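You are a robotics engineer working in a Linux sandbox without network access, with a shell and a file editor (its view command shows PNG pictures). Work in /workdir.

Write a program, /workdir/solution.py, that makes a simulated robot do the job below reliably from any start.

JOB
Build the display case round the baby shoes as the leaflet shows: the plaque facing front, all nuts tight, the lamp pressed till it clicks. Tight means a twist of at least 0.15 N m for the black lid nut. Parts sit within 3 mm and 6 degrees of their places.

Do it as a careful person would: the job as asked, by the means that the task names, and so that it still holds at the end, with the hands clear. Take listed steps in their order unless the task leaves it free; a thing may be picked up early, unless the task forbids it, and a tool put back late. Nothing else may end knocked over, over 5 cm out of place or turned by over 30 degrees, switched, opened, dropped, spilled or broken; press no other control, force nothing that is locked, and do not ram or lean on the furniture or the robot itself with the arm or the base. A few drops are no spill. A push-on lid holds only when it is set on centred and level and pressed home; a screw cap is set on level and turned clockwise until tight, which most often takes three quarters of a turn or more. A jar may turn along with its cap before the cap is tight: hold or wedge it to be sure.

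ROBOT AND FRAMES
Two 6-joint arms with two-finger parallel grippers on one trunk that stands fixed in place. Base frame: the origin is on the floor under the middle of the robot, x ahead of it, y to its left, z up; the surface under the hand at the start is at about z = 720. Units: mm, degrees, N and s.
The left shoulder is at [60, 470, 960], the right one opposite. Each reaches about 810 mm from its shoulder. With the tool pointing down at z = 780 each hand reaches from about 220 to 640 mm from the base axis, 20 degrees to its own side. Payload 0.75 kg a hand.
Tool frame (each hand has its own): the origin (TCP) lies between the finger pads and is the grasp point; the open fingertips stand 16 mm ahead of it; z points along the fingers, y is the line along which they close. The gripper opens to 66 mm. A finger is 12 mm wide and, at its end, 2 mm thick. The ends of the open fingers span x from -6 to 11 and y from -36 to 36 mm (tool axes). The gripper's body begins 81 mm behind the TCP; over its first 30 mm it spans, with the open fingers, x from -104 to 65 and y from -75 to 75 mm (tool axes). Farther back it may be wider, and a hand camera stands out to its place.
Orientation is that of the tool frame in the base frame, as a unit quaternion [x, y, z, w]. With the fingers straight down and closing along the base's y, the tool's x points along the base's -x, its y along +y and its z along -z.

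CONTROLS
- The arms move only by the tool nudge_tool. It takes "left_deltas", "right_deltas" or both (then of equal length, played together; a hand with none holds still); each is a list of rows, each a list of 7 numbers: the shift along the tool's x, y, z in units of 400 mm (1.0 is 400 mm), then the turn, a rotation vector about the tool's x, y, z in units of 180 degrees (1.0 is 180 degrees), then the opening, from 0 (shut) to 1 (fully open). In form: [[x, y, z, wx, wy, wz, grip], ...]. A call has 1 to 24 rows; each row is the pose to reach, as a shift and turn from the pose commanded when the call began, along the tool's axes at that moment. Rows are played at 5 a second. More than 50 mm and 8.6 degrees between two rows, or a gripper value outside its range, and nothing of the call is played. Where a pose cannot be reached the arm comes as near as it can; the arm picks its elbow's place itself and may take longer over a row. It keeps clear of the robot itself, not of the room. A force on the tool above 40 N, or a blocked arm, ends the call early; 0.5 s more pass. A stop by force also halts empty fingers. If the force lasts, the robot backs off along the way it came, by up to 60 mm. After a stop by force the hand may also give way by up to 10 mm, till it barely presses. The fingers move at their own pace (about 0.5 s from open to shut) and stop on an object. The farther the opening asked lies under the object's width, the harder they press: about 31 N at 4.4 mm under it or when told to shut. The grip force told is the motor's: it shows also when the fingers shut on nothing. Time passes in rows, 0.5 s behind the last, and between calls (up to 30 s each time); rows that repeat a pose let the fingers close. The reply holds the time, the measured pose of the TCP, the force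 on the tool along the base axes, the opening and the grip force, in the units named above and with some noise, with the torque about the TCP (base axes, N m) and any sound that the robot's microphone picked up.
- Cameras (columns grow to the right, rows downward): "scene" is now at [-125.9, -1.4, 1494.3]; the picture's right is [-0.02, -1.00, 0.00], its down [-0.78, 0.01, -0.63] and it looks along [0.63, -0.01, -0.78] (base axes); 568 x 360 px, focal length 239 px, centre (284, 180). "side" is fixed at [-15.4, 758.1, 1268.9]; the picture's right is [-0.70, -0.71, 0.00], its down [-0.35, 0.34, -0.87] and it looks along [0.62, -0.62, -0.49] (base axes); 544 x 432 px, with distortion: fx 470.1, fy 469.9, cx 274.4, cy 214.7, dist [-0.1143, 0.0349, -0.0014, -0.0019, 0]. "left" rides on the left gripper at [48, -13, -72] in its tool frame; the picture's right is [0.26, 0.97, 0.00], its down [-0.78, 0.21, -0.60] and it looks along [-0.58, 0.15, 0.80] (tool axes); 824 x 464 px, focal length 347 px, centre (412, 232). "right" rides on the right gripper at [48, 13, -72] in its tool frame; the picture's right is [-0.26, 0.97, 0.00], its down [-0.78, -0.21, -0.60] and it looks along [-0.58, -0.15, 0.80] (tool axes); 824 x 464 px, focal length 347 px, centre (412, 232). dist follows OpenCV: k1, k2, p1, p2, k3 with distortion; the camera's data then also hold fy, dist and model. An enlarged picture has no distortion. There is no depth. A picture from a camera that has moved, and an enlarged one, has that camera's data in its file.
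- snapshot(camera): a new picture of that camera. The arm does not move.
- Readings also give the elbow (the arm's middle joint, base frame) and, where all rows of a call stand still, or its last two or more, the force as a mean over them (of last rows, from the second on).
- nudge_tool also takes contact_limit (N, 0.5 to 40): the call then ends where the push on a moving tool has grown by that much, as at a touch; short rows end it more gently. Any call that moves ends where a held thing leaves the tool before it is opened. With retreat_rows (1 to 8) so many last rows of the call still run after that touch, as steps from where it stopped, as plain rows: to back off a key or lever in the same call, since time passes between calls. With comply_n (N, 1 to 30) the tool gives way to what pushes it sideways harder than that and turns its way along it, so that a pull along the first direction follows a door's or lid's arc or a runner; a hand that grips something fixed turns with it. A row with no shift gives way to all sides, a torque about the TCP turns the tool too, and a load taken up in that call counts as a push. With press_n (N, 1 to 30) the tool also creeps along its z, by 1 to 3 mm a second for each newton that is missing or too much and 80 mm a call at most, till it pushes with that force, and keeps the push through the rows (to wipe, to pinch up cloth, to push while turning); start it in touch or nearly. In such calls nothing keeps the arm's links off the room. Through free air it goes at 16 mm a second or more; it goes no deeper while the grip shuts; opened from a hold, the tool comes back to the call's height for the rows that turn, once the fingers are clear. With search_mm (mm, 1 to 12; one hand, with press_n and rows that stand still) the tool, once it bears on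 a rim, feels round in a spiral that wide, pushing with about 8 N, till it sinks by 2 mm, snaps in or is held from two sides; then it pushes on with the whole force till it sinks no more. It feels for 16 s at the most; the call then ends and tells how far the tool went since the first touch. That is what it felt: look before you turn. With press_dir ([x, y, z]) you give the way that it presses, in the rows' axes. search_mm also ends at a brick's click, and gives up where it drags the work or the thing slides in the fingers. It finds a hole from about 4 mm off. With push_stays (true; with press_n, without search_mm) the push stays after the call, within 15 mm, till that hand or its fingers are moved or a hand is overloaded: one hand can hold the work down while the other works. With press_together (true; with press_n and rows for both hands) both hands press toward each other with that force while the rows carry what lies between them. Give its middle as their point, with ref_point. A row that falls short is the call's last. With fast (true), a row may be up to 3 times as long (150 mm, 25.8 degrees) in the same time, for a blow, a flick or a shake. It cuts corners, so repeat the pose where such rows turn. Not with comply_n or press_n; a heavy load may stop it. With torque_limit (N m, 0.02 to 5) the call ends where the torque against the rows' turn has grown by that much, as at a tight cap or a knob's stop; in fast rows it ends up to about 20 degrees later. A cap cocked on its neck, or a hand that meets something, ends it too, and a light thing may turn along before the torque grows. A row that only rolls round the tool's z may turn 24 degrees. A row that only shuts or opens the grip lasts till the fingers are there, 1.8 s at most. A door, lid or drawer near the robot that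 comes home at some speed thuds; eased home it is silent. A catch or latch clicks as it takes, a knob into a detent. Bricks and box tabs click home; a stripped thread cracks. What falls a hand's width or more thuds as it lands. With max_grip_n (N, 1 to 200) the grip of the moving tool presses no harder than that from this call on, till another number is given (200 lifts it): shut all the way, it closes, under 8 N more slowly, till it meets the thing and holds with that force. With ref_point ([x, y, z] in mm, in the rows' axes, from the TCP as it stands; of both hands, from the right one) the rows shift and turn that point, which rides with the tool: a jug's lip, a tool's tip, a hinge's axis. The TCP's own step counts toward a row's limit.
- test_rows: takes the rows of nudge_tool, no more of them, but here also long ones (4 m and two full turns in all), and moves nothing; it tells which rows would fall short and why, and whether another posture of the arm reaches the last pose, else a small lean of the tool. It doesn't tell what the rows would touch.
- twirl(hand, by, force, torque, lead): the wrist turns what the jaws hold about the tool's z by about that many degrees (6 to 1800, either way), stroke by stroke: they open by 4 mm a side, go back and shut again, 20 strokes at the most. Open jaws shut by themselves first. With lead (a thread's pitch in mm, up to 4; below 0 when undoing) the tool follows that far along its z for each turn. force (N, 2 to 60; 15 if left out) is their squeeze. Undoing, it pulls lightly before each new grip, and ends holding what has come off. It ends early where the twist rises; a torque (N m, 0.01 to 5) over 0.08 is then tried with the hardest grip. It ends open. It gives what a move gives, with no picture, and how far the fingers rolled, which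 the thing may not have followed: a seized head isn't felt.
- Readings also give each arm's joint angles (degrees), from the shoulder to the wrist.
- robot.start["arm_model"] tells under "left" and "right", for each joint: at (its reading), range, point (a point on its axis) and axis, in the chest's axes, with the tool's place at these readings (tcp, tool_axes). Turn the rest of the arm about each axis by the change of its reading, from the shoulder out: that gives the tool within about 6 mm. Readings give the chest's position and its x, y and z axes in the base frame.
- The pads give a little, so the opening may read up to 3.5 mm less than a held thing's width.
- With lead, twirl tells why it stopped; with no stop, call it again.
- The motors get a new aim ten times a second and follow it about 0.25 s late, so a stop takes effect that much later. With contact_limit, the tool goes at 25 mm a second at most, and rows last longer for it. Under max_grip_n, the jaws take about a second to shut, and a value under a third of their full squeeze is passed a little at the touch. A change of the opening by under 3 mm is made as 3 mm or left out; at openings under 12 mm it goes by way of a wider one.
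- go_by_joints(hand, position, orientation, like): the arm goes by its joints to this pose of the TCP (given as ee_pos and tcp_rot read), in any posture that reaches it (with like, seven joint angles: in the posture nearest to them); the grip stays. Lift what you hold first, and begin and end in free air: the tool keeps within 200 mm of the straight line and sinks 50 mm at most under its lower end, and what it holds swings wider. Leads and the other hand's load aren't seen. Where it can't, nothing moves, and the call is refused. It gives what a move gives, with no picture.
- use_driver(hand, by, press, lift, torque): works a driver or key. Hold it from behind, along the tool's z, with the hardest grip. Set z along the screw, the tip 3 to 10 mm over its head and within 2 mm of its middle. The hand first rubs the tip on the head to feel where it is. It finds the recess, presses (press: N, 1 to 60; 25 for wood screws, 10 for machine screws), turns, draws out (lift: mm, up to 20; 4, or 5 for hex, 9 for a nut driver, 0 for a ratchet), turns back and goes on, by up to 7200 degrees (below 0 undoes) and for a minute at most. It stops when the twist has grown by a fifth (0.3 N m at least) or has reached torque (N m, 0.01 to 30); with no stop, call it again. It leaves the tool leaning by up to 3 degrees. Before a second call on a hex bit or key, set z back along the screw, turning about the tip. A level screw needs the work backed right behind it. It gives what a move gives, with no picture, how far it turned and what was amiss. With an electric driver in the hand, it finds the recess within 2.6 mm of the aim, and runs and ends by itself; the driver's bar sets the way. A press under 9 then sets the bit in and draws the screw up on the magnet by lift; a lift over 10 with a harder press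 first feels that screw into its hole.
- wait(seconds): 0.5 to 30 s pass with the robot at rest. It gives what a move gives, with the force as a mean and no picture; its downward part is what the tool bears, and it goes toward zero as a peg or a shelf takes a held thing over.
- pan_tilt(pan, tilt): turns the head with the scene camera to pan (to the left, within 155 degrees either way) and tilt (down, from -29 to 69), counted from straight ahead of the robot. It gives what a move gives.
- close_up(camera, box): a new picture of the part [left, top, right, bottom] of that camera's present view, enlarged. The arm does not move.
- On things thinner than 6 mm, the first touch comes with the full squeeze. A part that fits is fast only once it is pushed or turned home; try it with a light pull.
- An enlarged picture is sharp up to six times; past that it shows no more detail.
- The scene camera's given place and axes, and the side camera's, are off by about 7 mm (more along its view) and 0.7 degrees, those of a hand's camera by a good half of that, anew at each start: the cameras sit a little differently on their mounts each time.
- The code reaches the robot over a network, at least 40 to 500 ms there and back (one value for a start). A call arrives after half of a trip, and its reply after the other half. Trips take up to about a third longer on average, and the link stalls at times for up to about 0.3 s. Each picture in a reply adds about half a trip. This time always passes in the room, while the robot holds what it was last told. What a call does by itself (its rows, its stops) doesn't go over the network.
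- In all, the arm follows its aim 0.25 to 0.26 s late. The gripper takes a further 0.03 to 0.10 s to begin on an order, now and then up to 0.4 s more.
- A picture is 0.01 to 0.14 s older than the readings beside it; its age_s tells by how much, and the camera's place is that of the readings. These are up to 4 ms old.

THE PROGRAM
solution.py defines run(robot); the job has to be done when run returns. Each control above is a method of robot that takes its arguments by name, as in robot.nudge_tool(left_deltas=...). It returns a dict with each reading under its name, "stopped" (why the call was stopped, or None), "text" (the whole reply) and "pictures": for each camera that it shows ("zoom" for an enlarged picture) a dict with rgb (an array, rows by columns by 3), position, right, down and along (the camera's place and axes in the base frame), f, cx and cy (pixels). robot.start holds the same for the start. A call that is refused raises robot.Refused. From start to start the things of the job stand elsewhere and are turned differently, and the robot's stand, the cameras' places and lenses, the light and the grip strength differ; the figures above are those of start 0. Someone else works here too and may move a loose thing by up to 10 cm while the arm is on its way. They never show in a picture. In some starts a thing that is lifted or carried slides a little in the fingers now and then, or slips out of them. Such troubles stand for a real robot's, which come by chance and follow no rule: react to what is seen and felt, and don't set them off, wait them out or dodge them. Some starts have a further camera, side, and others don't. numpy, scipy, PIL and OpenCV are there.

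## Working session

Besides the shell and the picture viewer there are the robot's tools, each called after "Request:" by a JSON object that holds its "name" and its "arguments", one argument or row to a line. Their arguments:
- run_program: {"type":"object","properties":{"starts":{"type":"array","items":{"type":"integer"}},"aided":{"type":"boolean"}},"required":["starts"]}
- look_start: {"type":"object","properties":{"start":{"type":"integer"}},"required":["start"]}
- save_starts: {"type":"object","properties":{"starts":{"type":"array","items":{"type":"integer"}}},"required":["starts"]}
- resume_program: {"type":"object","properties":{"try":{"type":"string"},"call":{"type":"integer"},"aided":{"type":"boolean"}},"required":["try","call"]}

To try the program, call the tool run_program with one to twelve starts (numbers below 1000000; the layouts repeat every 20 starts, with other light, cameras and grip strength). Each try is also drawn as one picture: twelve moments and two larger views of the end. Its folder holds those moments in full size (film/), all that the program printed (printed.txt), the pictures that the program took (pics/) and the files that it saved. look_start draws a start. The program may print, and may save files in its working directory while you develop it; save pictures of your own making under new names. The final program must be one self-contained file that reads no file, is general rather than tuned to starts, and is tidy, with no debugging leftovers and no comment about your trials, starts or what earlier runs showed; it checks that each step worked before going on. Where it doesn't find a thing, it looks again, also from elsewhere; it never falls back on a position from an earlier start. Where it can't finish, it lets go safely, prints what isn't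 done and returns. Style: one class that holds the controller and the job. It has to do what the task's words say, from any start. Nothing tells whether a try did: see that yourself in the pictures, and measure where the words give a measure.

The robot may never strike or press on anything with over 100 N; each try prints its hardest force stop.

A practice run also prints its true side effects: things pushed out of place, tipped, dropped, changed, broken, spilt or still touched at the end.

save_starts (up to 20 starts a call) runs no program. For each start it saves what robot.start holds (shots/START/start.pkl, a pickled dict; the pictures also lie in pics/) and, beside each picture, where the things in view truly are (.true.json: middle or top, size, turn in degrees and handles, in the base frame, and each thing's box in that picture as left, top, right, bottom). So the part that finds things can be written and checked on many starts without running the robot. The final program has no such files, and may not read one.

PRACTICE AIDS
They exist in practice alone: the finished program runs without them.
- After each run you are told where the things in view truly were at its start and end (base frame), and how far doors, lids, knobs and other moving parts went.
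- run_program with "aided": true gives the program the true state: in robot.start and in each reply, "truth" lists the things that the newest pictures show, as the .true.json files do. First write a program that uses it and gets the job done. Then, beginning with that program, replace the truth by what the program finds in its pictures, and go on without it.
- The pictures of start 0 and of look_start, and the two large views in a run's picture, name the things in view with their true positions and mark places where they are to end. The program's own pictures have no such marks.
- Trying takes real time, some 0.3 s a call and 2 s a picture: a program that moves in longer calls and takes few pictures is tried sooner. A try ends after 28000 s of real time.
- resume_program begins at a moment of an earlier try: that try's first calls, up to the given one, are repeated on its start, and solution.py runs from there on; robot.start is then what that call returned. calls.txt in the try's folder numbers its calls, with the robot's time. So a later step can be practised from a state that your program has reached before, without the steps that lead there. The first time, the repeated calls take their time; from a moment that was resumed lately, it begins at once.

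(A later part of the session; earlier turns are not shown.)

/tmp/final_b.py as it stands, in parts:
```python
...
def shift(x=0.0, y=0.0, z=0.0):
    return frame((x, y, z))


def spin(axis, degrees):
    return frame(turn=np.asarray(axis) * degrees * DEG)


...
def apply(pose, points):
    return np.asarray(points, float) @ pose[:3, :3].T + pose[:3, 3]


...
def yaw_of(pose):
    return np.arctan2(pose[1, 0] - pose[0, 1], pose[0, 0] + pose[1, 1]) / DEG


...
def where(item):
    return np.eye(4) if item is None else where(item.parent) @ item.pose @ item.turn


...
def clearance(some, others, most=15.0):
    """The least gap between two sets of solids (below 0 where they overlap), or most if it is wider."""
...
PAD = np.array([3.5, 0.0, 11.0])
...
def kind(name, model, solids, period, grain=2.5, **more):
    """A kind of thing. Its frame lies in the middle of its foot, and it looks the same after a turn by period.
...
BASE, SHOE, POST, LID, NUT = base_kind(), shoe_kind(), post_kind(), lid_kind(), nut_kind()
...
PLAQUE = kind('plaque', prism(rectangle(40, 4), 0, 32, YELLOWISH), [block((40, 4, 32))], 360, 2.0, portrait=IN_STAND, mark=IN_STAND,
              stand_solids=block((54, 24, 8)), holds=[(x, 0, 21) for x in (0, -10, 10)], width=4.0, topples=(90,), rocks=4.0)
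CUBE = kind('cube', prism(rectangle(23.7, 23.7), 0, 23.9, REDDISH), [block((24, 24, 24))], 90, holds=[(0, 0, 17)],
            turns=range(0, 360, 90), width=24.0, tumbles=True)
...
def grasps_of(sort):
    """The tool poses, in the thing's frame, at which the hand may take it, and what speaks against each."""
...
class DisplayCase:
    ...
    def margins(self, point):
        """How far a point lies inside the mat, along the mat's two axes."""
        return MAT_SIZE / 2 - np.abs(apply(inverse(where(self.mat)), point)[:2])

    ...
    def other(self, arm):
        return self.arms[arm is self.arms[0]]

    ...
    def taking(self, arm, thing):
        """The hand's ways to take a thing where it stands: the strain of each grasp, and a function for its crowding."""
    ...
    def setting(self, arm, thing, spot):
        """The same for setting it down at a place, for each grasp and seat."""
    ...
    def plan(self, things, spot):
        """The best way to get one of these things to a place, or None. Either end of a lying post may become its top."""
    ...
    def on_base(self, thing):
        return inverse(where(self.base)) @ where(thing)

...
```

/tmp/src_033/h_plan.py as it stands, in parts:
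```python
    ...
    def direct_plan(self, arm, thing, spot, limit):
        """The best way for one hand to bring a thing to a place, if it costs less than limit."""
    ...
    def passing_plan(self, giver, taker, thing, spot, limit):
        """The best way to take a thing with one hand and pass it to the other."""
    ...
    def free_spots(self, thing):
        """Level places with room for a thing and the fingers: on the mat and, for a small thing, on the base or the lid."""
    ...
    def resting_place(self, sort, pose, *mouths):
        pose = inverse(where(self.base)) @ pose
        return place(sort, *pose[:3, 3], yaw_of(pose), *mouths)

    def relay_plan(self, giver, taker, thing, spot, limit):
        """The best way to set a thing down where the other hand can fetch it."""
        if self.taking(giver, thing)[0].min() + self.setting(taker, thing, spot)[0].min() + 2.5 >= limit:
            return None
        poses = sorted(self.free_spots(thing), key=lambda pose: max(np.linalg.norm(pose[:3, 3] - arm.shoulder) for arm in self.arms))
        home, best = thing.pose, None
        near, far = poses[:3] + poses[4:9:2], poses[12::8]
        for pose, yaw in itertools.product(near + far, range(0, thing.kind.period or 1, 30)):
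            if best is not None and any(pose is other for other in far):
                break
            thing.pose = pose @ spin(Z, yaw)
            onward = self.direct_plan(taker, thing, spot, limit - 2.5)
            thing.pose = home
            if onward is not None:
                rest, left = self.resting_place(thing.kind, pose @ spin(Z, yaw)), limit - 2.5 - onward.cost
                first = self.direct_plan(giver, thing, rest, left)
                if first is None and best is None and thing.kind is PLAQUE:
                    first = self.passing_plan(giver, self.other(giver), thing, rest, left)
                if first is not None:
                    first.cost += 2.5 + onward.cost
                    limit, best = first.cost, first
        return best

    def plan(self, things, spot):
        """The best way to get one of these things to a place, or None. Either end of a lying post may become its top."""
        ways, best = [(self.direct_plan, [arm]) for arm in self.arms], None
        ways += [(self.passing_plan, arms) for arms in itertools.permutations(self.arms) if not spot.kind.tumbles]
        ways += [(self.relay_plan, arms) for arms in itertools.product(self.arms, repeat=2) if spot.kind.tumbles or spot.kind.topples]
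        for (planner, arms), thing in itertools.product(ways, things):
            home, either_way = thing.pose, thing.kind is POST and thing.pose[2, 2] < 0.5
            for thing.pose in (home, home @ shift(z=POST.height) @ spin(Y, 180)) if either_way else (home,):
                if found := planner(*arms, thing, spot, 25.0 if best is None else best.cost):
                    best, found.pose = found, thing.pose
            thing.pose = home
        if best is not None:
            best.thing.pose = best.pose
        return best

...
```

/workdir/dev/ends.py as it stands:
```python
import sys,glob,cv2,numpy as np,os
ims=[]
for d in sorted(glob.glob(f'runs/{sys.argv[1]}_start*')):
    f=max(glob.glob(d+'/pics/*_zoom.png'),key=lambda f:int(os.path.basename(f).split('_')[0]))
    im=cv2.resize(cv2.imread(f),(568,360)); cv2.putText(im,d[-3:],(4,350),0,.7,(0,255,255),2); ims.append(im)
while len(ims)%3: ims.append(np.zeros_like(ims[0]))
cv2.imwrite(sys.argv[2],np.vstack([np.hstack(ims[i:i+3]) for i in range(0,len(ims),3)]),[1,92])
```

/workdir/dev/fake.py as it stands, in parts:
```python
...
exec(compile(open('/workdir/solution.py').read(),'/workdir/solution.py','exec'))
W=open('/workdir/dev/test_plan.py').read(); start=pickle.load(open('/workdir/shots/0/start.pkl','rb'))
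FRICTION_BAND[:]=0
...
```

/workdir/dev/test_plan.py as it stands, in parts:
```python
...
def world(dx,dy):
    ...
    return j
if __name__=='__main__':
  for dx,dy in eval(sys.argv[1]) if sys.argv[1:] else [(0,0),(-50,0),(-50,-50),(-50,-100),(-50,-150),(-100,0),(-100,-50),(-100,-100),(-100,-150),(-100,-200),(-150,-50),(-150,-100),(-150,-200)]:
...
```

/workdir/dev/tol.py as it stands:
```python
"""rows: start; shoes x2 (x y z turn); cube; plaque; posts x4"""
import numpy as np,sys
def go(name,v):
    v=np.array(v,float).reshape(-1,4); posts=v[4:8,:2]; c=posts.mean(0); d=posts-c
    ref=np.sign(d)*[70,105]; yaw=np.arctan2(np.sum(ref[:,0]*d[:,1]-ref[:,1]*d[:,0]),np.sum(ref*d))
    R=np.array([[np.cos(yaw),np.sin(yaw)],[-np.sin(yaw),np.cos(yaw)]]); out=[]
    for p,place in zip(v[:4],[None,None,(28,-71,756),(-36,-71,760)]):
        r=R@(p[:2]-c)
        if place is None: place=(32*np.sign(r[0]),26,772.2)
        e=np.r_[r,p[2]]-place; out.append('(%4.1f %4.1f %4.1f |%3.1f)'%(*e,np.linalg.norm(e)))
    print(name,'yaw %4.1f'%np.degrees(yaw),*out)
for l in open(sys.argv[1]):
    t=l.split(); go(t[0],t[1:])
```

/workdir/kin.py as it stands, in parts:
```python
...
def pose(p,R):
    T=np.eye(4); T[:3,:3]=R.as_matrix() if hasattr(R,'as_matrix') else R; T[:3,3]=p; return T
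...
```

```bash
cd /workdir && cat > dev/end033.txt <<'EOF'
364 366 77 772 0 428 77 772 0 425 -21 756 0 362 -21 760 0 467 156 0 0 328 -55 0 0 327 155 0 0 468 -54 0 0
365 364 27 772 0 427 28 772 0 423 -70 756 0 359 -70 760 0 466 106 0 0 326 106 0 0 325 -105 0 0 465 -105 0 0
366 415 -23 772 0 478 -23 772 0 473 -122 756 0 409 -121 760 0 517 54 0 0 377 56 0 0 375 -154 0 0 515 -156 0 0
367 316 78 772 0 381 77 772 0 375 -20 756 0 311 -20 760 0 419 155 0 0 277 -54 0 0 279 156 0 0 417 -55 0 0
368 417 26 772 0 481 27 772 0 476 -71 756 0 412 -71 760 0 518 105 0 0 378 -105 0 0 378 105 0 0 518 -105 0 0
369 316 28 772 0 379 28 772 0 374 -71 756 0 310 -70 760 0 418 105 0 0 278 106 0 0 276 -104 0 0 416 -105 0 0
370 366 78 772 0 429 79 772 0 426 -20 756 0 362 -21 760 0 469 -53 0 0 467 157 0 0 327 155 0 0 329 -55 0 0
371 365 26 772 0 429 27 772 0 425 -70 756 0 361 -71 760 0 468 104 0 0 327 105 0 0 327 -104 0 0 466 -105 0 0
373 364 -22 772 0 429 -21 772 0 424 -120 756 0 360 -120 760 0 467 56 0 0 326 57 0 0 326 -154 0 0 466 -153 0 0
374 363 -72 772 0 427 -72 772 0 424 -170 756 0 360 -171 760 0 324 5 0 0 326 -205 0 0 464 6 0 0 466 -203 0 0
375 366 28 772 0 428 26 772 0 423 -72 756 0 360 -70 760 0 468 104 0 0 328 106 0 0 325 -104 0 0 465 -106 0 0
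EOF
python3 dev/tol.py dev/end033.txt; python3 dev/ends.py 033 /tmp/ends.jpg; timeout 550 python3 dev/lean.py 033
```

```text
364 yaw  0.3 ( 0.6  0.7 -0.2 |1.0) (-1.4  0.3 -0.2 |1.4) (-0.9 -0.7  0.0 |1.1) ( 0.1 -0.3  0.0 |0.3)
365 yaw -0.2 ( 0.4  0.4 -0.2 |0.6) (-0.6  1.6 -0.2 |1.7) (-0.3  0.6  0.0 |0.6) (-0.3  0.4  0.0 |0.5)
366 yaw -0.6 ( 0.7  0.7 -0.2 |1.0) (-0.3  1.3 -0.2 |1.4) (-0.2 -0.7  0.0 |0.7) (-0.2 -0.4  0.0 |0.5)
367 yaw -0.5 (-0.2  1.2 -0.2 |1.3) ( 0.8  0.8 -0.2 |1.1) (-0.4  0.7  0.0 |0.8) (-0.4  0.2  0.0 |0.4)
368 yaw  0.0 ( 1.0  0.0 -0.2 |1.0) ( 1.0  1.0 -0.2 |1.4) ( 0.0  0.0  0.0 |0.0) ( 0.0  0.0  0.0 |0.0)
369 yaw -0.5 ( 0.8  1.2 -0.2 |1.5) (-0.2  1.8 -0.2 |1.8) (-0.4 -0.3  0.0 |0.5) (-0.4  0.2  0.0 |0.4)
370 yaw  0.6 ( 0.3  1.3 -0.2 |1.4) (-0.7  1.7 -0.2 |1.8) (-0.8 -0.3  0.0 |0.8) (-0.8 -0.6  0.0 |1.0)
371 yaw -0.3 (-0.1 -0.2 -0.2 |0.3) (-0.1  1.2 -0.2 |1.2) ( 0.4  1.2  0.0 |1.2) ( 0.4 -0.2  0.0 |0.4)
373 yaw -0.1 (-0.3  0.4 -0.2 |0.6) ( 0.7  1.6 -0.2 |1.7) (-0.1 -0.5  0.0 |0.5) (-0.1 -0.6  0.0 |0.6)
374 yaw  0.6 ( 0.3  1.6 -0.2 |1.6) ( 0.3  0.9 -0.2 |1.0) ( 0.3 -0.0  0.0 |0.3) ( 0.3 -0.4  0.0 |0.5)
375 yaw -0.8 ( 1.1  1.6 -0.2 |1.9) (-0.9  0.4 -0.2 |1.0) (-0.5 -0.6  0.0 |0.8) ( 0.5  0.5  0.0 |0.7)
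033_start364 237:-0.2 240:-0.3 253:-0.3 264:-0.3 ... -0.3 -0.3 -0.4 -0.4 -0.4 -0.4 -0.2 -0.1 -0.3 -0.2 yaw 0.3
033_start365 156:-0.4 172:-0.5 175:-0.5 188:-0.6 ... -0.6 -0.5 -0.6 -0.6 -0.5 -0.6 -0.7 -0.5 -0.5 -0.4 yaw -0.4
033_start366 170:-0.4 185:-0.7 188:-0.5 201:-0.7 ... -0.6 -0.5 -0.6 -0.6 -0.5 -0.5 -0.6 -0.6 -0.5 -0.4 yaw -0.5
033_start367 204:-0.2 207:-0.1 220:0.1 231:-0.2 ... -0.1 0.1 0.0 -0.1 -0.1 -0.1 0.0 0.1 0.0 0.1 yaw -0.7
033_start368 236:-0.1 239:0.0 252:0.1 263:0.0 ... 0.0 0.1 0.0 0.0 0.0 -0.1 -0.1 0.1 -0.1 0.1 yaw -0.2
033_start369 211:-0.4 229:-0.4 232:-0.7 245:-0.5 ... -0.5 -0.4 -0.4 -0.5 -0.5 -0.5 -0.5 -0.4 -0.4 -0.4 yaw -0.1
033_start370 179:-0.7 182:-0.7 198:-0.8 209:-0.7 ... -0.7 -0.7 -0.8 -0.9 -0.9 -0.7 -0.6 -0.6 -0.6 -0.6 yaw 0.6
033_start371 159:-0.2 174:-0.5 177:-0.4 190:-0.4 ... -0.3 -0.3 -0.3 -0.5 -0.4 -0.5 -0.3 -0.5 -0.3 -0.2 yaw 0.2
033_start372  ...  yaw 0.7
033_start373 189:-0.0 205:-0.0 208:0.1 217:0.0 ... -0.0 -0.0 0.1 0.0 0.1 -0.2 0.1 0.2 0.2 0.2 yaw 0.3
033_start374 198:-0.2 211:-0.1 214:-0.1 227:-0.2 ... -0.1 -0.1 0.0 -0.0 -0.1 -0.1 -0.1 0.0 -0.0 0.0 yaw 1.0
033_start375 156:0.1 171:0.1 174:0.0 187:-0.1 ... 0.1 0.1 -0.0 -0.1 -0.1 -0.0 0.1 0.0 0.2 0.2 yaw -0.6
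```

View /tmp/ends.jpg

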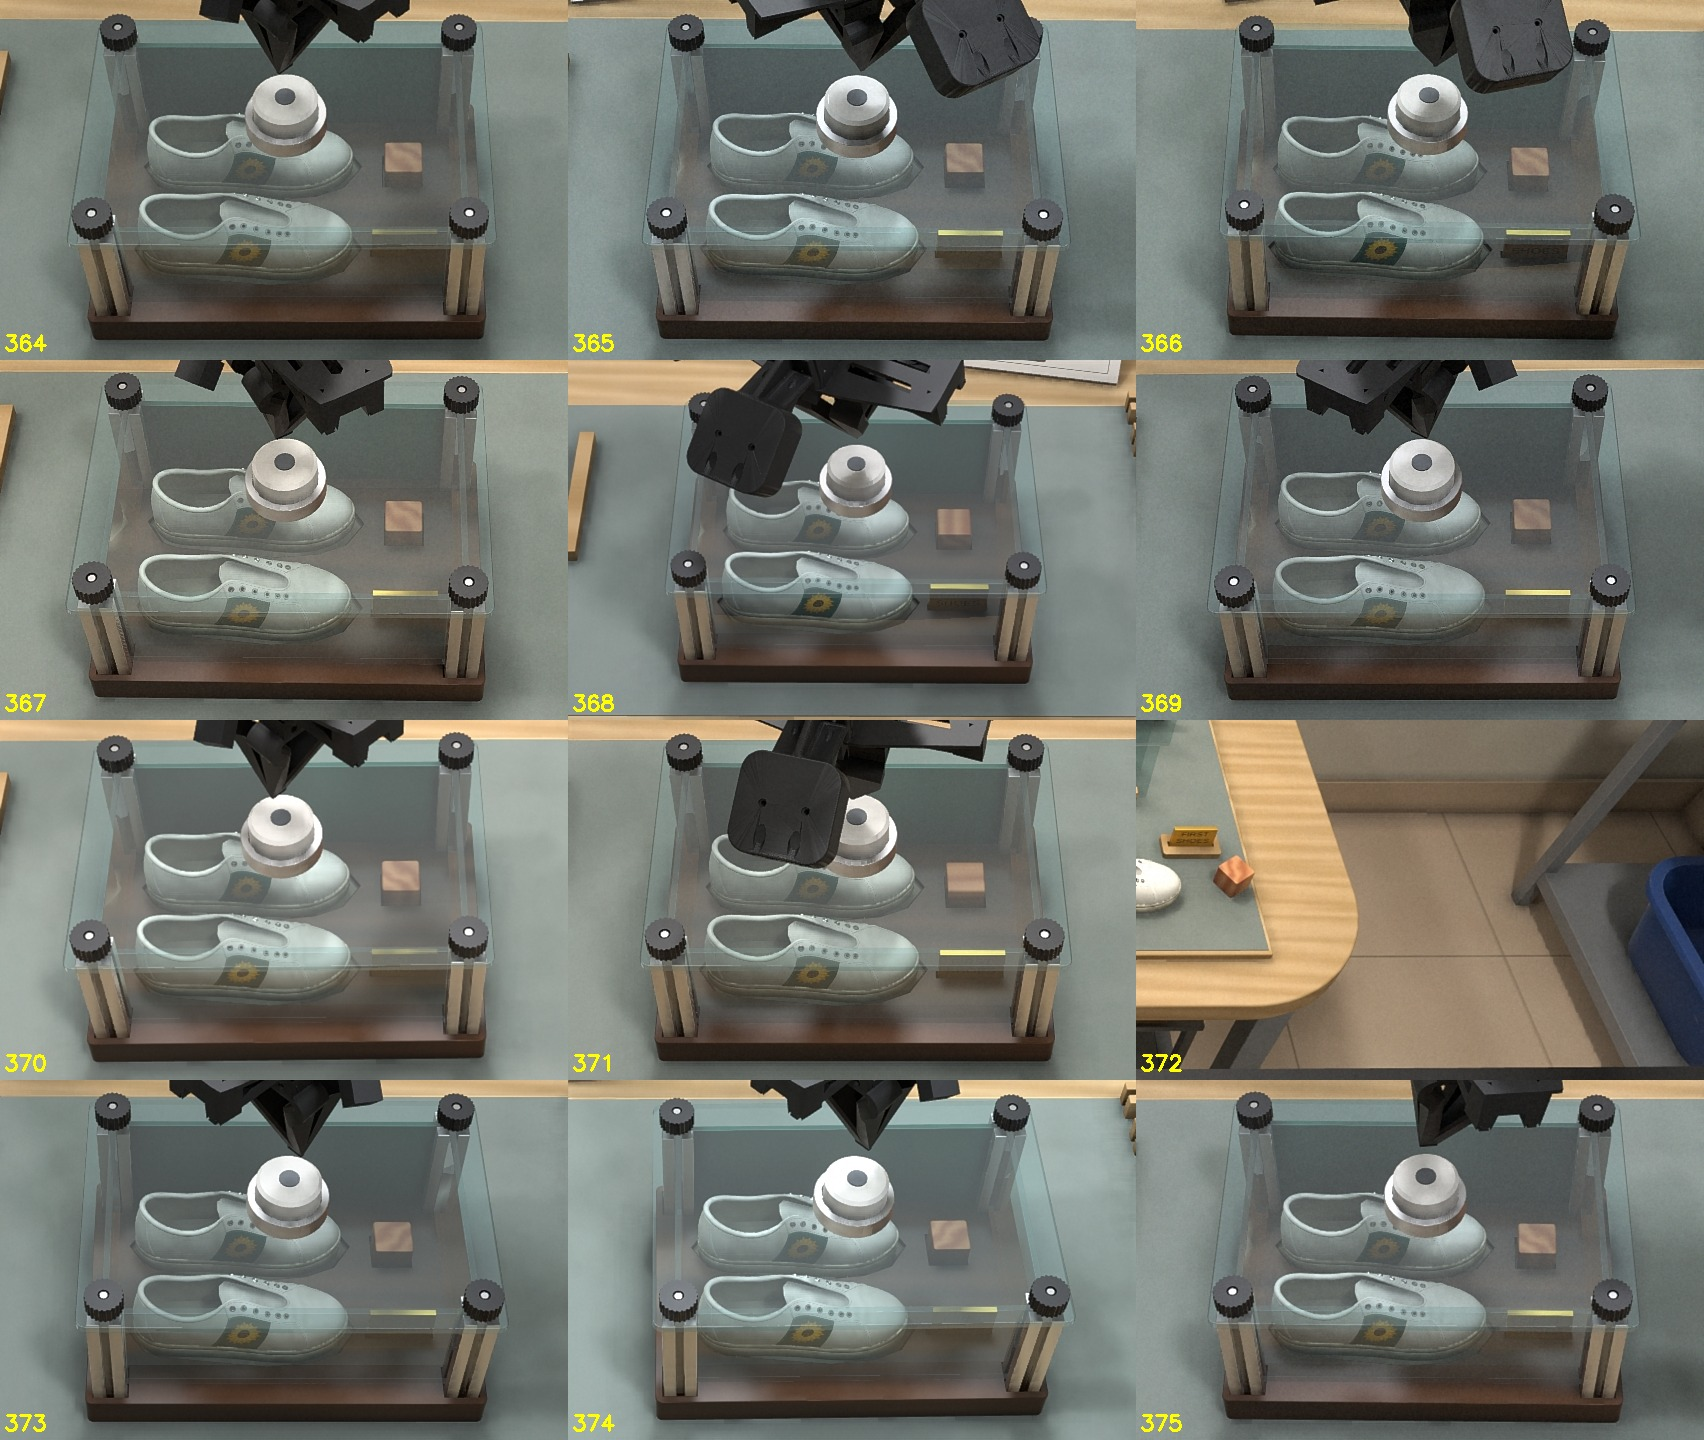

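```bash
cd /workdir && cat > /tmp/p372.py <<'EOF'
import sys; sys.argv=sys.argv[:1]
src=open('/workdir/dev/test_plan.py').read(); exec(src[:src.index("if __name__")])
j=world(-50,0)
sh=[t for t in j.things if t.kind is SHOE]
print([t.pose[:3,3] for t in sh])
sh[0].pose=shift(399,-180,730)@spin(Z,-91)
cu=[t for t in j.things if t.kind is CUBE][0]; cu.pose=shift(407,-296,730)@spin(Z,34)
spot=j.steps[0][0]
for t in sh:
    for arm in j.arms:
        take,at=j.taking(arm,t); g,_=grasps_of(SHOE)
        ok=[(i,take[i]+at(i)[0]) for i in np.flatnonzero(np.isfinite(take))]
        ok=[(i,c) for i,c in ok if np.isfinite(c)]
        print(t.pose[:3,3],arm.name,'reach',np.isfinite(take).sum(),'free',len(ok))
        put,atp=j.setting(arm,t,spot)
        for i,c in sorted(ok,key=lambda e:e[1])[:12]:
            print('   ',apply(g[i],PAD),g[i][:3,2],round(c,1),put[i],atp(i,0))
p=j.plan(sh,spot); print(p and (p.arm.name,p.cost,p.thing.pose[:3,3],p.passing))
EOF
python3 /tmp/p372.py
```

```text
[array([ 375., -135.,  730.]), array([ 453., -135.,  730.])]
[ 399. -180.  730.] left reach 7 free 0
[ 399. -180.  730.] right reach 512 free 57
    [42.  0. 14.] [-0.  0. -1.] 1.3 [inf] 0.27857142857141876
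    [42.   0.  14.5] [ 0.1 -0.  -1. ] 1.4 [inf] 0.26923331327702726
    [42.  0. 15.] [ 0.2 -0.  -1. ] 1.4 [inf] 0.5301310655237605
    [42.   0.  14.5] [-0.1  0.  -1. ] 1.4 [inf] 0.27857142857141876
    [42.   0.  15.5] [ 0.3 -0.  -1. ] 1.5 [inf] 0.5675074832628255
    [42.  0. 14.] [ 0.  0. -1.] 1.5 [inf] 0.27857142857141876
    [30.  0. 15.] [-0.2  0.  -1. ] 1.6 [inf] 0.29860016196784916
    [42.   0.  14.5] [ 0.1  0.  -1. ] 1.6 [inf] 0.27857142857141876
    [42.  0. 15.] [-0.2  0.  -1. ] 1.6 [inf] 0.27857142857144324
    [30.   0.  15.5] [-0.3  0.  -1. ] 1.6 [inf] 0.5675074832628255
    [42.   0.  15.9] [ 0.3 -0.  -0.9] 1.7 [inf] 0.5585930798817821
    [42.  0. 15.] [ 0.2  0.  -1. ] 1.7 [inf] 0.27857142857144324
[ 453. -135.  730.] left reach 9 free 0
[ 453. -135.  730.] right reach 413 free 15
    [-30.   0.  15.] [ 0.2 -0.  -1. ] 2.3 [inf] inf
    [-42.   0.  14.] [-0.  0. -1.] 2.4 [inf] 1.244047619047619
    [-42.    0.   14.5] [-0.1  0.  -1. ] 2.4 [inf] 0.3502557879422706
    [-42.    0.   14.5] [ 0.1 -0.  -1. ] 2.5 [inf] inf
    [-42.   0.  14.] [ 0.  0. -1.] 2.6 [inf] 0.6119047619047522
    [-42.    0.   14.5] [ 0.1  0.  -1. ] 2.7 [inf] 1.3940978836807028
    [-42.    0.   14.5] [-0.1  0.  -1. ] 2.8 [inf] 0.5858999799436939
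    [-42.   0.  15.] [-0.2  0.  -1. ] 2.8 [inf] 0.27857142857144324
    [-30.    0.   15.5] [ 0.3 -0.  -1. ] 2.9 [inf] inf
    [-42.   0.  15.] [ 0.2 -0.  -1. ] 2.9 [inf] inf
    [-30.    0.   15.5] [ 0.3  0.  -1. ] 3.0 [inf] inf
    [-42.   0.  15.] [ 0.2  0.  -1. ] 3.1 [inf] inf
None
```

```bash
cd /workdir && cat > /tmp/mcs.py <<'EOF'
import sys; A=sys.argv[1:]; sys.argv=sys.argv[:1]
src=open('/workdir/dev/test_plan.py').read(); exec(src[:src.index("if __name__")])
LAY=[(0,0),(-150,-200),(-100,0),(-50,-100),(-100,-50),(-100,-100),(-50,-150),(-150,-50),(-50,-100),(-150,-100),(-100,-50),(-100,-100),(-50,0),(-100,-150),(-100,-200),(-100,-100),(-100,-200),(-150,-100),(-50,-50),(-50,-50)]
def scene(seed):
    rng=np.random.default_rng(seed)
    lay=LAY[seed%20]; j=world(*lay); sh=[t for t in j.things if t.kind is SHOE]
    cu=[t for t in j.things if t.kind is CUBE][0]
    def room(t,m=3): return clearance(apply(shift(z=3)@t.pose,t.kind.solids),np.vstack([apply(where(o),o.kind.solids) for o in j.things if o is not t and o is not j.mat]+j.stands))>m
    for _ in range(50):
        cu.pose=shift(lay[0]+rng.uniform(410,620),lay[1]+rng.uniform(-305,-235),730)@spin(Z,rng.uniform(0,90))
        if room(cu): break
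    first=j.plan(sh,j.steps[0][0]).thing; stage=int(rng.random()<.3); t=first
    if stage:
        first.parent,first.pose=j.base,j.steps[0][0].seats[0]; j.steps[0][0].thing=first; t=[s for s in sh if s is not first][0]
    home=t.pose
    for _ in range(300):
        a=rng.uniform(0,2*np.pi); r=rng.uniform(25,100)
        t.pose=shift(r*np.cos(a),r*np.sin(a))@home@spin(Z,rng.uniform(-15,15))
        if t.pose[0,3]>215 and j.margins(t.pose[:3,3]).min()>10 and room(t): break
    else: return None
    return j,sh,stage,lay,t.pose[:2,3]-home[:2,3]
def play(j,sh,stage):
    out=[]
    for spot in j.steps[0][stage:]:
        for _ in range(4):
            p=j.plan([t for t in sh if t.parent is None],spot)
            if p is None: return out+['NONE']
            out.append(f"{p.arm.name[0]}{'>' if p.passing else ''}{p.cost:.0f}")
            if p.spot is spot: p.thing.parent,p.thing.pose=j.base,p.seat; spot.thing=p.thing; break
            p.thing.pose=where(j.base)@p.seat; out[-1]+='relay'
        else: return out+['NONE']
    return out
if __name__=='__main__':
  for seed in eval(A[0]):
    s=scene(seed)
    if s is None: continue
    j,sh,stage,lay,d=s; t0=time.process_time(); out=play(j,sh,stage)
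    print(seed,lay,stage,d,' '.join(out),f'{time.process_time()-t0:.0f}s',flush=True)
EOF
(timeout 280 python3 /tmp/mcs.py "range(0,400,2)" > /tmp/mcs_a.txt &) ; timeout 280 python3 /tmp/mcs.py "range(1,400,2)" > /tmp/mcs_b.txt; sleep 3; cat /tmp/mcs_a.txt /tmp/mcs_b.txt | wc -l; cat /tmp/mcs_a.txt /tmp/mcs_b.txt | grep NONE
```

```text
310
0 (0, 0) 1 [ 10.1 -23.1] NONE 1s
30 (-100, -50) 0 [ 27.2 -24.6] NONE 2s
38 (-50, -50) 0 [20.2 22.9] NONE 1s
40 (0, 0) 1 [16.8 31.3] NONE 0s
48 (-50, -100) 0 [24.8 19.3] NONE 1s
152 (-50, 0) 0 [ 27.7 -28. ] NONE 1s
55 (-100, -100) 0 [28.4 -9.8] NONE 2s
73 (-100, -150) 0 [28.8 15.6] NONE 2s
279 (-50, -50) 1 [18.4 45.3] NONE 1s
```

```bash
cd /workdir && for f in runs/02[1-9]_*/log.txt runs/03*/log.txt; do if grep -q "SETBACK the shoe is not where" $f; then echo $f; grep -E "found shoe|SETBACK the shoe" $f | cut -c1-130; fi; done | head -120
```

```text
runs/021_start279/log.txt
[11 t5] found shoe [ -72.3 -235.5  -22.1] [-0.  0.  1.] scene 0.86 49.63
[11 t5] found shoe [   5.6 -235.6  -22. ] [-0.  0.  1.] scene 0.84 47.56
[36 t67] SETBACK the shoe is not where it was
[45 t74] found shoe [ -50.9 -280.3  -22. ] [-0.  0.  1.] scene 0.84 48.71
[53 t88] SETBACK the shoe slipped out of the fingers
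[63 t95] found shoe [ -50.4 -281.4  -22. ] [-0.  0.  1.] scene 0.84 49.03
runs/022_start283/log.txt
[11 t6] found shoe [  -9.9 -236.1  -22.1] [-0. -0.  1.] [-1.  0. -0.] scene 0.85 50.06
[11 t6] found shoe [ -72.  -235.6  -22. ] [-0.  0.  1.] [1. 0. 0.] scene 0.83 48.86
[64 t107] SETBACK the shoe is not where it was
[74 t113] found shoe [ -73.7 -316.3  -21.9] [-0.  0.  1.] [1. 0. 0.] scene 0.85 50.78
runs/022_start286/log.txt
[11 t6] found shoe [ -71.9 -236.   -22. ] [-0.  0.  1.] [1. 0. 0.] scene 0.82 48.59
[11 t6] found shoe [   6.1 -235.9  -22. ] [-0.  0.  1.] [1. 0. 0.] scene 0.81 47.14
[78 t120] found shoe [  11.1 -238.2  -21.8] [-0.  0.  1.] [1. 0. 0.] scene 0.8 46.64
[82 t131] SETBACK the shoe is not where it was
[92 t138] found shoe [ -42.2 -214.6  -21.8] [-0.  0.  1.] [ 1. -0.  0.] scene 0.81 47.95
runs/022_start288/log.txt
[11 t6] found shoe [ -71.8 -235.7  -22. ] [-0.  0.  1.] [1. 0. 0.] scene 0.8 47.26
[11 t6] found shoe [   6.1 -235.7  -22. ] [-0.  0.  1.] [1. 0. 0.] scene 0.8 45.9
[60 t108] SETBACK the shoe is not where it was
[70 t115] found shoe [ -64.8 -244.4  -22. ] [-0.  0.  1.] [ 1.  -0.1  0. ] scene 0.82 47.74
runs/022_start295/log.txt
[11 t5] found shoe [   5.8 -235.5  -22. ] [-0.  0.  1.] [1. 0. 0.] scene 0.85 49.29
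[11 t5] found shoe [ -72.2 -235.5  -22. ] [-0.  0.  1.] [1. 0. 0.] scene 0.85 50.13
[41 t72] SETBACK the shoe slipped out of the fingers
[52 t78] found shoe [ -71.7 -240.3  -22. ] [-0.  0.  1.] [1. 0. 0.] scene 0.86 50.99
[81 t114] SETBACK the shoe is not where it was
[91 t119] found shoe [ -59.  -238.3  -21.9] [-0.  0.  1.] [ 1.  -0.1  0. ] scene 0.87 51.53
runs/022_start296/log.txt
[11 t6] found shoe [   5.7 -235.9  -22. ] [-0.  0.  1.] [ 1. -0.  0.] scene 0.84 50.12
[11 t6] found shoe [ -72.3 -235.8  -22. ] [-0.  0.  1.] [ 1. -0.  0.] scene 0.84 50.26
[34 t72] SETBACK the shoe is not where it was
[44 t79] found shoe [ -76.3 -286.   -21.9] [-0.  0.  1.] [1. 0. 0.] scene 0.81 49.78
runs/023_start302/log.txt
[11 t6] found shoe [ -72.1 -235.6  -22.1] [-0.  0.  1.] [1. 0. 0.] scene 0.84 47.94
[11 t6] found shoe [   5.9 -235.7  -22.1] [-0.  0.  1.] [1. 0. 0.] scene 0.82 45.91
[51 t94] found shoe [ -75.5 -218.5  -22.1] [-0.  0.  1.] [ 1. -0.  0.] scene 0.83 47.11
[100 t168] found shoe [   4.1 -235.9  -22. ] [-0.  0.  1.] [1. 0. 0.] scene 0.83 46.49
[104 t183] SETBACK the shoe is not where it was
[114 t190] found shoe [ -49.7 -231.2  -21.9] [-0.  0.  1.] [1.  0.1 0. ] scene 0.81 46.27
runs/023_start306/log.txt
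[11 t5] found shoe [ -72.4 -235.6  -22. ] [-0.  0.  1.] [1. 0. 0.] scene 0.85 50.81
[11 t5] found shoe [   5.5 -235.7  -22. ] [-0.  0.  1.] [1. 0. 0.] scene 0.82 48.66
[49 t76] found shoe [ -72.5 -234.4  -22. ] [-0.  0.  1.] [1. 0. 0.] scene 0.84 50.23
[53 t87] SETBACK the shoe is not where it was
[63 t93] found shoe [ -48.7 -279.1  -21.9] [-0.  0.  1.] [ 1.  -0.1  0. ] scene 0.85 50.8
[116 t154] found shoe [   4.7 -237.1  -21.8] [-0.  0.  1.] [1. 0. 0.] scene 0.83 48.76
runs/023_start308/log.txt
[11 t5] found shoe [ -71.5 -235.7  -22. ] [-0.  0.  1.] [1. 0. 0.] scene 0.82 48.15
[11 t5] found shoe [   6.3 -235.7  -22. ] [-0.  0.  1.] [1. 0. 0.] scene 0.81 46.35
[51 t78] found shoe [ -69.6 -233.7  -22. ] [-0.  0.  1.] [1. 0. 0.] scene 0.82 48.51
[80 t117] SETBACK the shoe is not where it was
[90 t123] found shoe [ -76.3 -202.   -21.9] [-0.  0.  1.] [1. 0. 0.] scene 0.83 48.49
[110 t145] found shoe [ -76.6 -202.   -21.8] [-0.  0.  1.] [1. 0. 0.] scene 0.82 47.79
runs/023_start317/log.txt
[11 t6] found shoe [ -72.1 -235.6  -22.1] [-0.  0.  1.] [ 1. -0.  0.] scene 0.85 50.86
[11 t6] found shoe [   5.9 -235.3  -22.1] [-0. -0.  1.] [1. 0. 0.] scene 0.84 49.71
[83 t148] found shoe [ -54.1 -195.5  -21.9] [-0.  0.  1.] [1. 0. 0.] scene 0.85 49.62
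[87 t162] SETBACK the shoe is not where it was
[97 t169] found shoe [  11.1 -207.3  -21.9] [-0.  0.  1.] [ 1. -0.  0.] scene 0.84 48.77
[141 t233] found shoe [  11.1 -206.4  -21.8] [-0.  0.  1.] [ 1. -0.  0.] scene 0.83 48.17
runs/024_start326/log.txt
[11 t5] found shoe [ -72.  -235.7  -22. ] [-0.  0.  1.] [1. 0. 0.] scene 0.83 48.84 False
[11 t5] found shoe [   5.9 -235.7  -22. ] [-0.  0.  1.] [1. 0. 0.] scene 0.82 47.99 False
[33 t61] SETBACK the shoe is not where it was
[43 t66] found shoe [ -48.  -285.1  -22. ] [-0.  0.  1.] [ 1.  -0.1  0. ] scene 0.84 50.2 False
```

```bash
cd /workdir && cat > /tmp/why.py <<'EOF'
import sys; sys.argv=['x']
src=open('/tmp/mcs.py').read(); exec(src[:src.index("if __name__=='__main__':\n  for seed")])
for seed in (0,30,38,40,48,152,55,73,279):
    j,sh,stage,lay,d=scene(seed); print('seed',seed,lay,stage,d)
    spot=j.steps[0][stage]
    for t in sh:
        if t.parent is not None: continue
        for arm in j.arms:
            take,at=j.taking(arm,t); g,_=grasps_of(SHOE)
            ok=[(i,take[i]+at(i)[0]) for i in np.flatnonzero(np.isfinite(take))]
            ok=sorted([(i,c) for i,c in ok if np.isfinite(c)],key=lambda e:e[1])
            if ok: print('   ',j.on_base(t)[:2,3],round(yaw_of(t.pose)),arm.name,'free',len(ok),[(round(apply(g[i],PAD)[0]),round(np.degrees(np.arcsin(g[i][0,2]))),round(c,1)) for i,c in ok[:5]])
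    for arm in j.arms:
        put,atp=j.setting(arm,sh[0] if sh[0].parent is None else sh[1],spot); ok=[i for i in range(len(put)) if np.isfinite(put[i,0]+atp(i,0) if np.isfinite(put[i,0]) else np.inf)]
        print('    put',arm.name,len(ok),sorted({(round(apply(g[i],PAD)[0]),round(np.degrees(np.arcsin(g[i][0,2]))/10)*10) for i in ok})[:40] if len(ok)<60 else '')
EOF
python3 /tmp/why.py
```

```text
seed 0 (0, 0) 1 [ 10.1 -23.1]Traceback (most recent call last):
  File "/tmp/why.py", line 12, in <module>
    if ok: print('   ',j.on_base(t)[:2,3],round(yaw_of(t.pose)),arm.name,'free',len(ok),[(round(apply(g[i],PAD)[0]),round(np.degrees(np.arcsin(g[i][0,2]))),round(c,1)) for i,c in ok[:5]])
                       ^^^^^^^^^
AttributeError: 'DisplayCase' object has no attribute 'on_base'. Did you mean: 'find_base'?
```

```bash
cd /workdir && sed -i 's/j.on_base(t)\[:2,3\]/(inverse(where(j.base))@where(t))[:2,3]/' /tmp/why.py && python3 /tmp/why.py
```

```text
seed 0 (0, 0) 1 [ 10.1 -23.1]
    [  13.1 -258.1] -79 right free 41 [(-42, 10, np.float64(4.7)), (-25, 0, np.float64(5.2)), (0, 10, np.float64(5.2)), (-25, 0, np.float64(5.3)), (0, 0, np.float64(5.3))]
    put left 133 
    put right 0 []
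seed 30 (-100, -50) 0 [ 27.2 -24.6]
    put left 215 
    put right 85 
seed 38 (-50, -50) 0 [20.2 22.9]
    [ -54.8 -212.1] -83 right free 14 [(-42, -5, np.float64(3.3)), (-42, 0, np.float64(3.4)), (-25, 0, np.float64(5.5)), (-25, -10, np.float64(5.5)), (-25, 0, np.float64(5.5))]
    [   3. -235.] -90 right free 7 [(-30, 20, np.float64(3.1)), (-42, 15, np.float64(3.3)), (-30, 20, np.float64(3.4)), (-42, 15, np.float64(3.6)), (-42, 20, np.float64(3.8))]
    put left 150 
    put right 20 [(-25, -40), (0, -40), (0, -30), (15, -40), (15, -30), (25, -30), (25, -20), (30, -40), (30, -30), (42, -30), (42, -20)]
seed 40 (0, 0) 1 [16.8 31.3]
    [  19.8 -203.7] -94 right free 31 [(-42, -15, np.float64(3.8)), (-25, 0, np.float64(5.9)), (25, -10, np.float64(5.9)), (25, -19, np.float64(5.9)), (25, -10, np.float64(6.0))]
    put left 133 
    put right 0 []
seed 48 (-50, -100) 0 [24.8 19.3]
    put left 83 
    put right 94 
seed 152 (-50, 0) 0 [ 27.7 -28. ]
    put left 222 
    put right 0 []
seed 55 (-100, -100) 0 [28.4 -9.8]
    put left 143 
    put right 157 
seed 73 (-100, -150) 0 [28.8 15.6]
    put left 74 
    put right 231 
seed 279 (-50, -50) 1 [18.4 45.3]
    [  21.4 -189.7] -92 right free 69 [(-15, 5, np.float64(0.3)), (-15, 10, np.float64(0.6)), (-30, 0, np.float64(0.7)), (-15, 0, np.float64(0.8)), (-15, 10, np.float64(0.8))]
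    put left 128 
    put right 40 [(-25, -40), (-25, -30), (-25, -20), (0, -30), (0, -20), (15, -30), (15, -20), (15, -10), (25, -20), (25, -10), (30, -40), (30, -30), (30, -20), (30, -10), (42, -30), (42, -20), (42, -10)]
```

```bash
cd /workdir && python3 - <<'EOF'
p='src/h_plan.py'
s=open(p).read()
a=s.index("    def relay_plan(self"); b=s.index("    def plan(self, things")
new='''    def relay_plan(self, giver, taker, thing, spot, limit):
        """The best way to set a thing down where it can be taken afresh; for a shoe that is a last resort."""
        detour, turn = (9.0, 180) if thing.kind is SHOE else (2.5, 30)
        if self.taking(giver, thing)[0].min() + self.setting(taker, thing, spot)[0].min() + detour >= limit:
            return None
        poses = sorted(self.free_spots(thing), key=lambda pose: max(np.linalg.norm(pose[:3, 3] - arm.shoulder) for arm in self.arms))
        home, best = thing.pose, None
        near, far = poses[:3] + poses[4:9:2], poses[12::8]
        for pose, yaw in itertools.product(near + far, range(0, thing.kind.period or 1, turn)):
            if best is not None and any(pose is other for other in far):
                break
            thing.pose = pose @ spin(Z, yaw)
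            onward = self.direct_plan(taker, thing, spot, limit - detour)
            if onward is None and best is None and thing.kind is SHOE:
                onward = self.passing_plan(self.other(taker), taker, thing, spot, limit - detour)
            thing.pose = home
            if onward is not None:
                rest, left = self.resting_place(thing.kind, pose @ spin(Z, yaw)), limit - detour - onward.cost
                first = self.direct_plan(giver, thing, rest, left)
                if first is None and best is None and thing.kind is PLAQUE:
                    first = self.passing_plan(giver, self.other(giver), thing, rest, left)
                if first is not None:
                    first.cost += detour + onward.cost
                    limit, best = first.cost, first
        return best

'''
s=s[:a]+new+s[b:]
old="for arms in itertools.product(self.arms, repeat=2) if spot.kind.tumbles or spot.kind.topples]"
assert old in s
s=s.replace(old,"for arms in itertools.product(self.arms, repeat=2) if not (spot.kind.pane or spot.kind is LID)]")
open(p,'w').write(s)
EOF
python3 /tmp/p372.py | tail -1; python3 /tmp/mcs.py "(0,30,38,40,48,152,55,73,279)"; python3 dev/test_plan.py "[(0,0),(-50,0),(-50,-50),(-150,-200)]"
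```

```text
('right', np.float64(15.10526446639272), array([ 399., -180.,  730.]), None)
0 (0, 0) 1 [ 10.1 -23.1] r25relay r>6 4s
30 (-100, -50) 0 [ 27.2 -24.6] NONE 20s
38 (-50, -50) 0 [20.2 22.9] r17relay r4 r3 17s
40 (0, 0) 1 [16.8 31.3] r20relay r>6 3s
48 (-50, -100) 0 [24.8 19.3] NONE 23s
152 (-50, 0) 0 [ 27.7 -28. ] NONE 14s
55 (-100, -100) 0 [28.4 -9.8] NONE 12s
73 (-100, -150) 0 [28.8 15.6] NONE 23s
279 (-50, -50) 1 [18.4 45.3] r13relay r3 3s
(0, 0) 16.6 shoe:r-45@42>l+20/6 shoe:r-45@42>l-10@-15/7 cube:r-25/7 RELAY cube:l-30/3 plaq:r-25@10/3 post:l+40d/7 post:l-25/2 post:l-35/3 post:l+50d/9 gree:r-45@60>l-35/18 shor:r-30@45>l-25@-15/5 shor:r-25@15/4 long:r-35@30/5 lid:l+5/0 nut:l-35/4 Tr45x11 nut:l+5/2 Tl0x20 nut:l-10/3 Tr15x20 nut:l+0/2 Tl0x20 lamp:l+5/1
(-50, 0) 17.1 shoe:r-45@42>l+20/5 shoe:r-25@42/6 cube:r-30/4 plaq:r-15@10/2 post:l-35/3 post:l-20/1 post:l-35/3 post:l+35d/6 gree:r-25@45>l-30@-15/7 shor:r-35@45>l-20@-15/5 shor:r-10@15/2 long:r-30/2 lid:l+0/0 nut:l-30/3 Tr40x14 nut:l+0/2 Tl0x20 nut:l+5/2 Tr0x20 nut:l+0/2 Tl0x20 lamp:l+0/1
(-50, -50) 23.0 shoe:r-35@15/4 shoe:r-20@15/4 cube:r+15/2 plaq:r+0/1 post:r-40/4 post:l-20/1 post:l-30/2 post:l-50/5 gree:r-20@45>l-35@-15/6 shor:r-30@45>l-25@-15/5 shor:r+0/1 long:r-15/1 lid:l+5/0 nut:l-40/4 Tr30x17 nut:l+0/2 Tl0x20 nut:l-15/3 Tr0x20 nut:l+0/2 Tl0x20 lamp:l+5/1
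(-150, -200) 52.1 shoe:r+0/1 shoe:r+0/1 cube:r-10/1 plaq:r-15@-10/1 post:r+0/0 post:r-15/1 post:r-10/0 post:r-25/1 gree:r+0/0 shor:r+0/0 shor:r+0/0 long:r+0/0 lid:l-20/1 nut:r+20/4 Tr0x20 nut:l-10/2 Tl10x20 nut:l-40/4 Tr0x20 nut:l+0/2 Tr0x20 lamp:r+0/2
```

```bash
cd /workdir && for s in 364 368 374; do echo $s; ls runs/033_start$s/pics/*_zoom.png | head -48 | xargs -n1 basename | cut -d_ -f1 | tr '\n' ' '; echo; done; cat dev/sheet.py
```

```text
364
006 007 008 009 010 011 053 056 071 075 089 092 1015 1028 1031 1041 104 1107 1135 1148 1151 1161 119 1220 122 1238 1251 1254 1264 1267 133 137 151 154 165 182 185 196 209 212 223 237 240 253 264 285 288 300 
368
006 007 008 009 010 011 052 057 058 059 060 061 062 076 079 094 1026 1044 1057 1060 1071 109 1131 113 1155 1167 1170 1180 1184 127 130 144 147 158 173 176 193 206 210 220 236 239 252 263 279 282 295 306 
374
006 007 008 009 010 011 049 052 067 081 085 100 1019 1037 103 1050 1053 1063 1125 1150 1163 1166 1179 1183 120 124 138 153 156 167 180 183 198 211 214 227 238 251 254 270 281 298 301 314 325 337 340 353 
"""python3 dev/sheet.py out.jpg run_dir n1 n2 ... [-c cols] [-s scale] [-r] (raw pics)"""
import sys,cv2,numpy as np,glob,os
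a=sys.argv[1:]; cols=2; sc=1.0; raw=False; crop=None
if '-c' in a: i=a.index('-c'); cols=int(a[i+1]); del a[i:i+2]
if '-s' in a: i=a.index('-s'); sc=float(a[i+1]); del a[i:i+2]
if '-x' in a: i=a.index('-x'); crop=list(map(int,a[i+1].split(','))); del a[i:i+2]
if '-r' in a: raw=True; a.remove('-r')
out=a[0]; d=None; ims=[]
for t in a[1:]:
    if not t.isdigit(): d=glob.glob(t+'*')[0] if not os.path.isdir(t) else t; continue
    f=f'{d}/ov/{int(t):04d}.jpg'
    if raw or not os.path.exists(f): f=sorted(glob.glob(f'{d}/pics/{int(t):03d}_*.png')+glob.glob(f'{d}/pics/{int(t):04d}_*.png'))[0]
    im=cv2.imread(f)
    if crop: im=im[crop[1]:crop[3],crop[0]:crop[2]]
    im=cv2.resize(im,None,fx=sc,fy=sc,interpolation=cv2.INTER_CUBIC); cv2.putText(im,d[-3:]+':'+t,(4,im.shape[0]-8),0,.6,(0,255,255),2); ims.append(im)
h=max(i.shape[0] for i in ims); w=max(i.shape[1] for i in ims)
ims=[np.pad(i,((0,h-i.shape[0]),(0,w-i.shape[1]),(0,0))) for i in ims]
while len(ims)%cols: ims.append(np.zeros_like(ims[0]))
cv2.imwrite(out,np.vstack([np.hstack(ims[i:i+cols]) for i in range(0,len(ims),cols)]),[1,90])
```

```bash
cd /workdir && python3 dev/sheet.py /tmp/a.jpg runs/033_start364 53 56 71 75 89 92 104 119 122 133 137 151 154 165 182 -c 3 -s 1.0 -r; sed -n 40,125p runs/033_start364/calls.txt | awk '{printf "%s:%s:%s ", $1,$2,substr($4,1,5)}'
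```

```text
40:80.2:nudge 41:80.4:snaps 42:84.7:nudge 43:84.9:close 44:85.3:snaps 45:87.0:nudge 46:87.2:close 47:87.5:snaps 48:88.6:nudge 49:89.5:nudge 50:91.0:nudge 51:92.0:nudge 52:93.0:nudge 53:94.5:nudge 54:95.6:nudge 55:96.7:nudge 56:98.0:nudge 57:99.7:nudge 58:100.8:nudge 59:101.0:close 60:101.4:snaps 61:103.0:nudge 62:103.2:close 63:108.0:nudge 64:112.0:nudge 65:112.2:snaps 66:113.9:nudge 67:114.1:snaps 68:115.8:nudge 69:116.9:nudge 70:118.7:nudge 71:120.4:nudge 72:120.7:snaps 73:122.1:nudge 74:122.3:close 75:122.7:snaps 76:124.4:nudge 77:124.6:close 78:124.9:snaps 79:126.0:nudge 80:127.0:nudge 81:128.5:nudge 82:129.6:nudge 83:130.7:nudge 84:132.0:nudge 85:133.8:nudge 86:134.8:nudge 87:135.1:close 88:135.4:snaps 89:140.2:nudge 90:143.7:nudge 91:144.0:snaps 92:145.7:nudge 93:145.8:snaps 94:147.5:nudge 95:148.6:nudge 96:150.4:nudge 97:152.2:nudge 98:152.3:snaps 99:156.0:nudge 100:156.2:close 101:156.6:snaps 102:158.3:nudge 103:158.5:close 104:158.9:snaps 105:160.0:nudge 106:161.1:nudge 107:162.6:nudge 108:163.7:nudge 109:164.9:nudge 110:166.0:nudge 111:167.7:nudge 112:168.8:nudge 113:169.0:close 114:169.4:snaps 115:171.0:nudge 116:171.2:close 117:176.1:nudge 118:180.0:nudge 119:180.2:snaps 120:182.1:nudge 121:182.3:snaps 122:184.0:nudge 123:185.1:nudge 124:186.5:nudge 125:188.2:nudge 
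```

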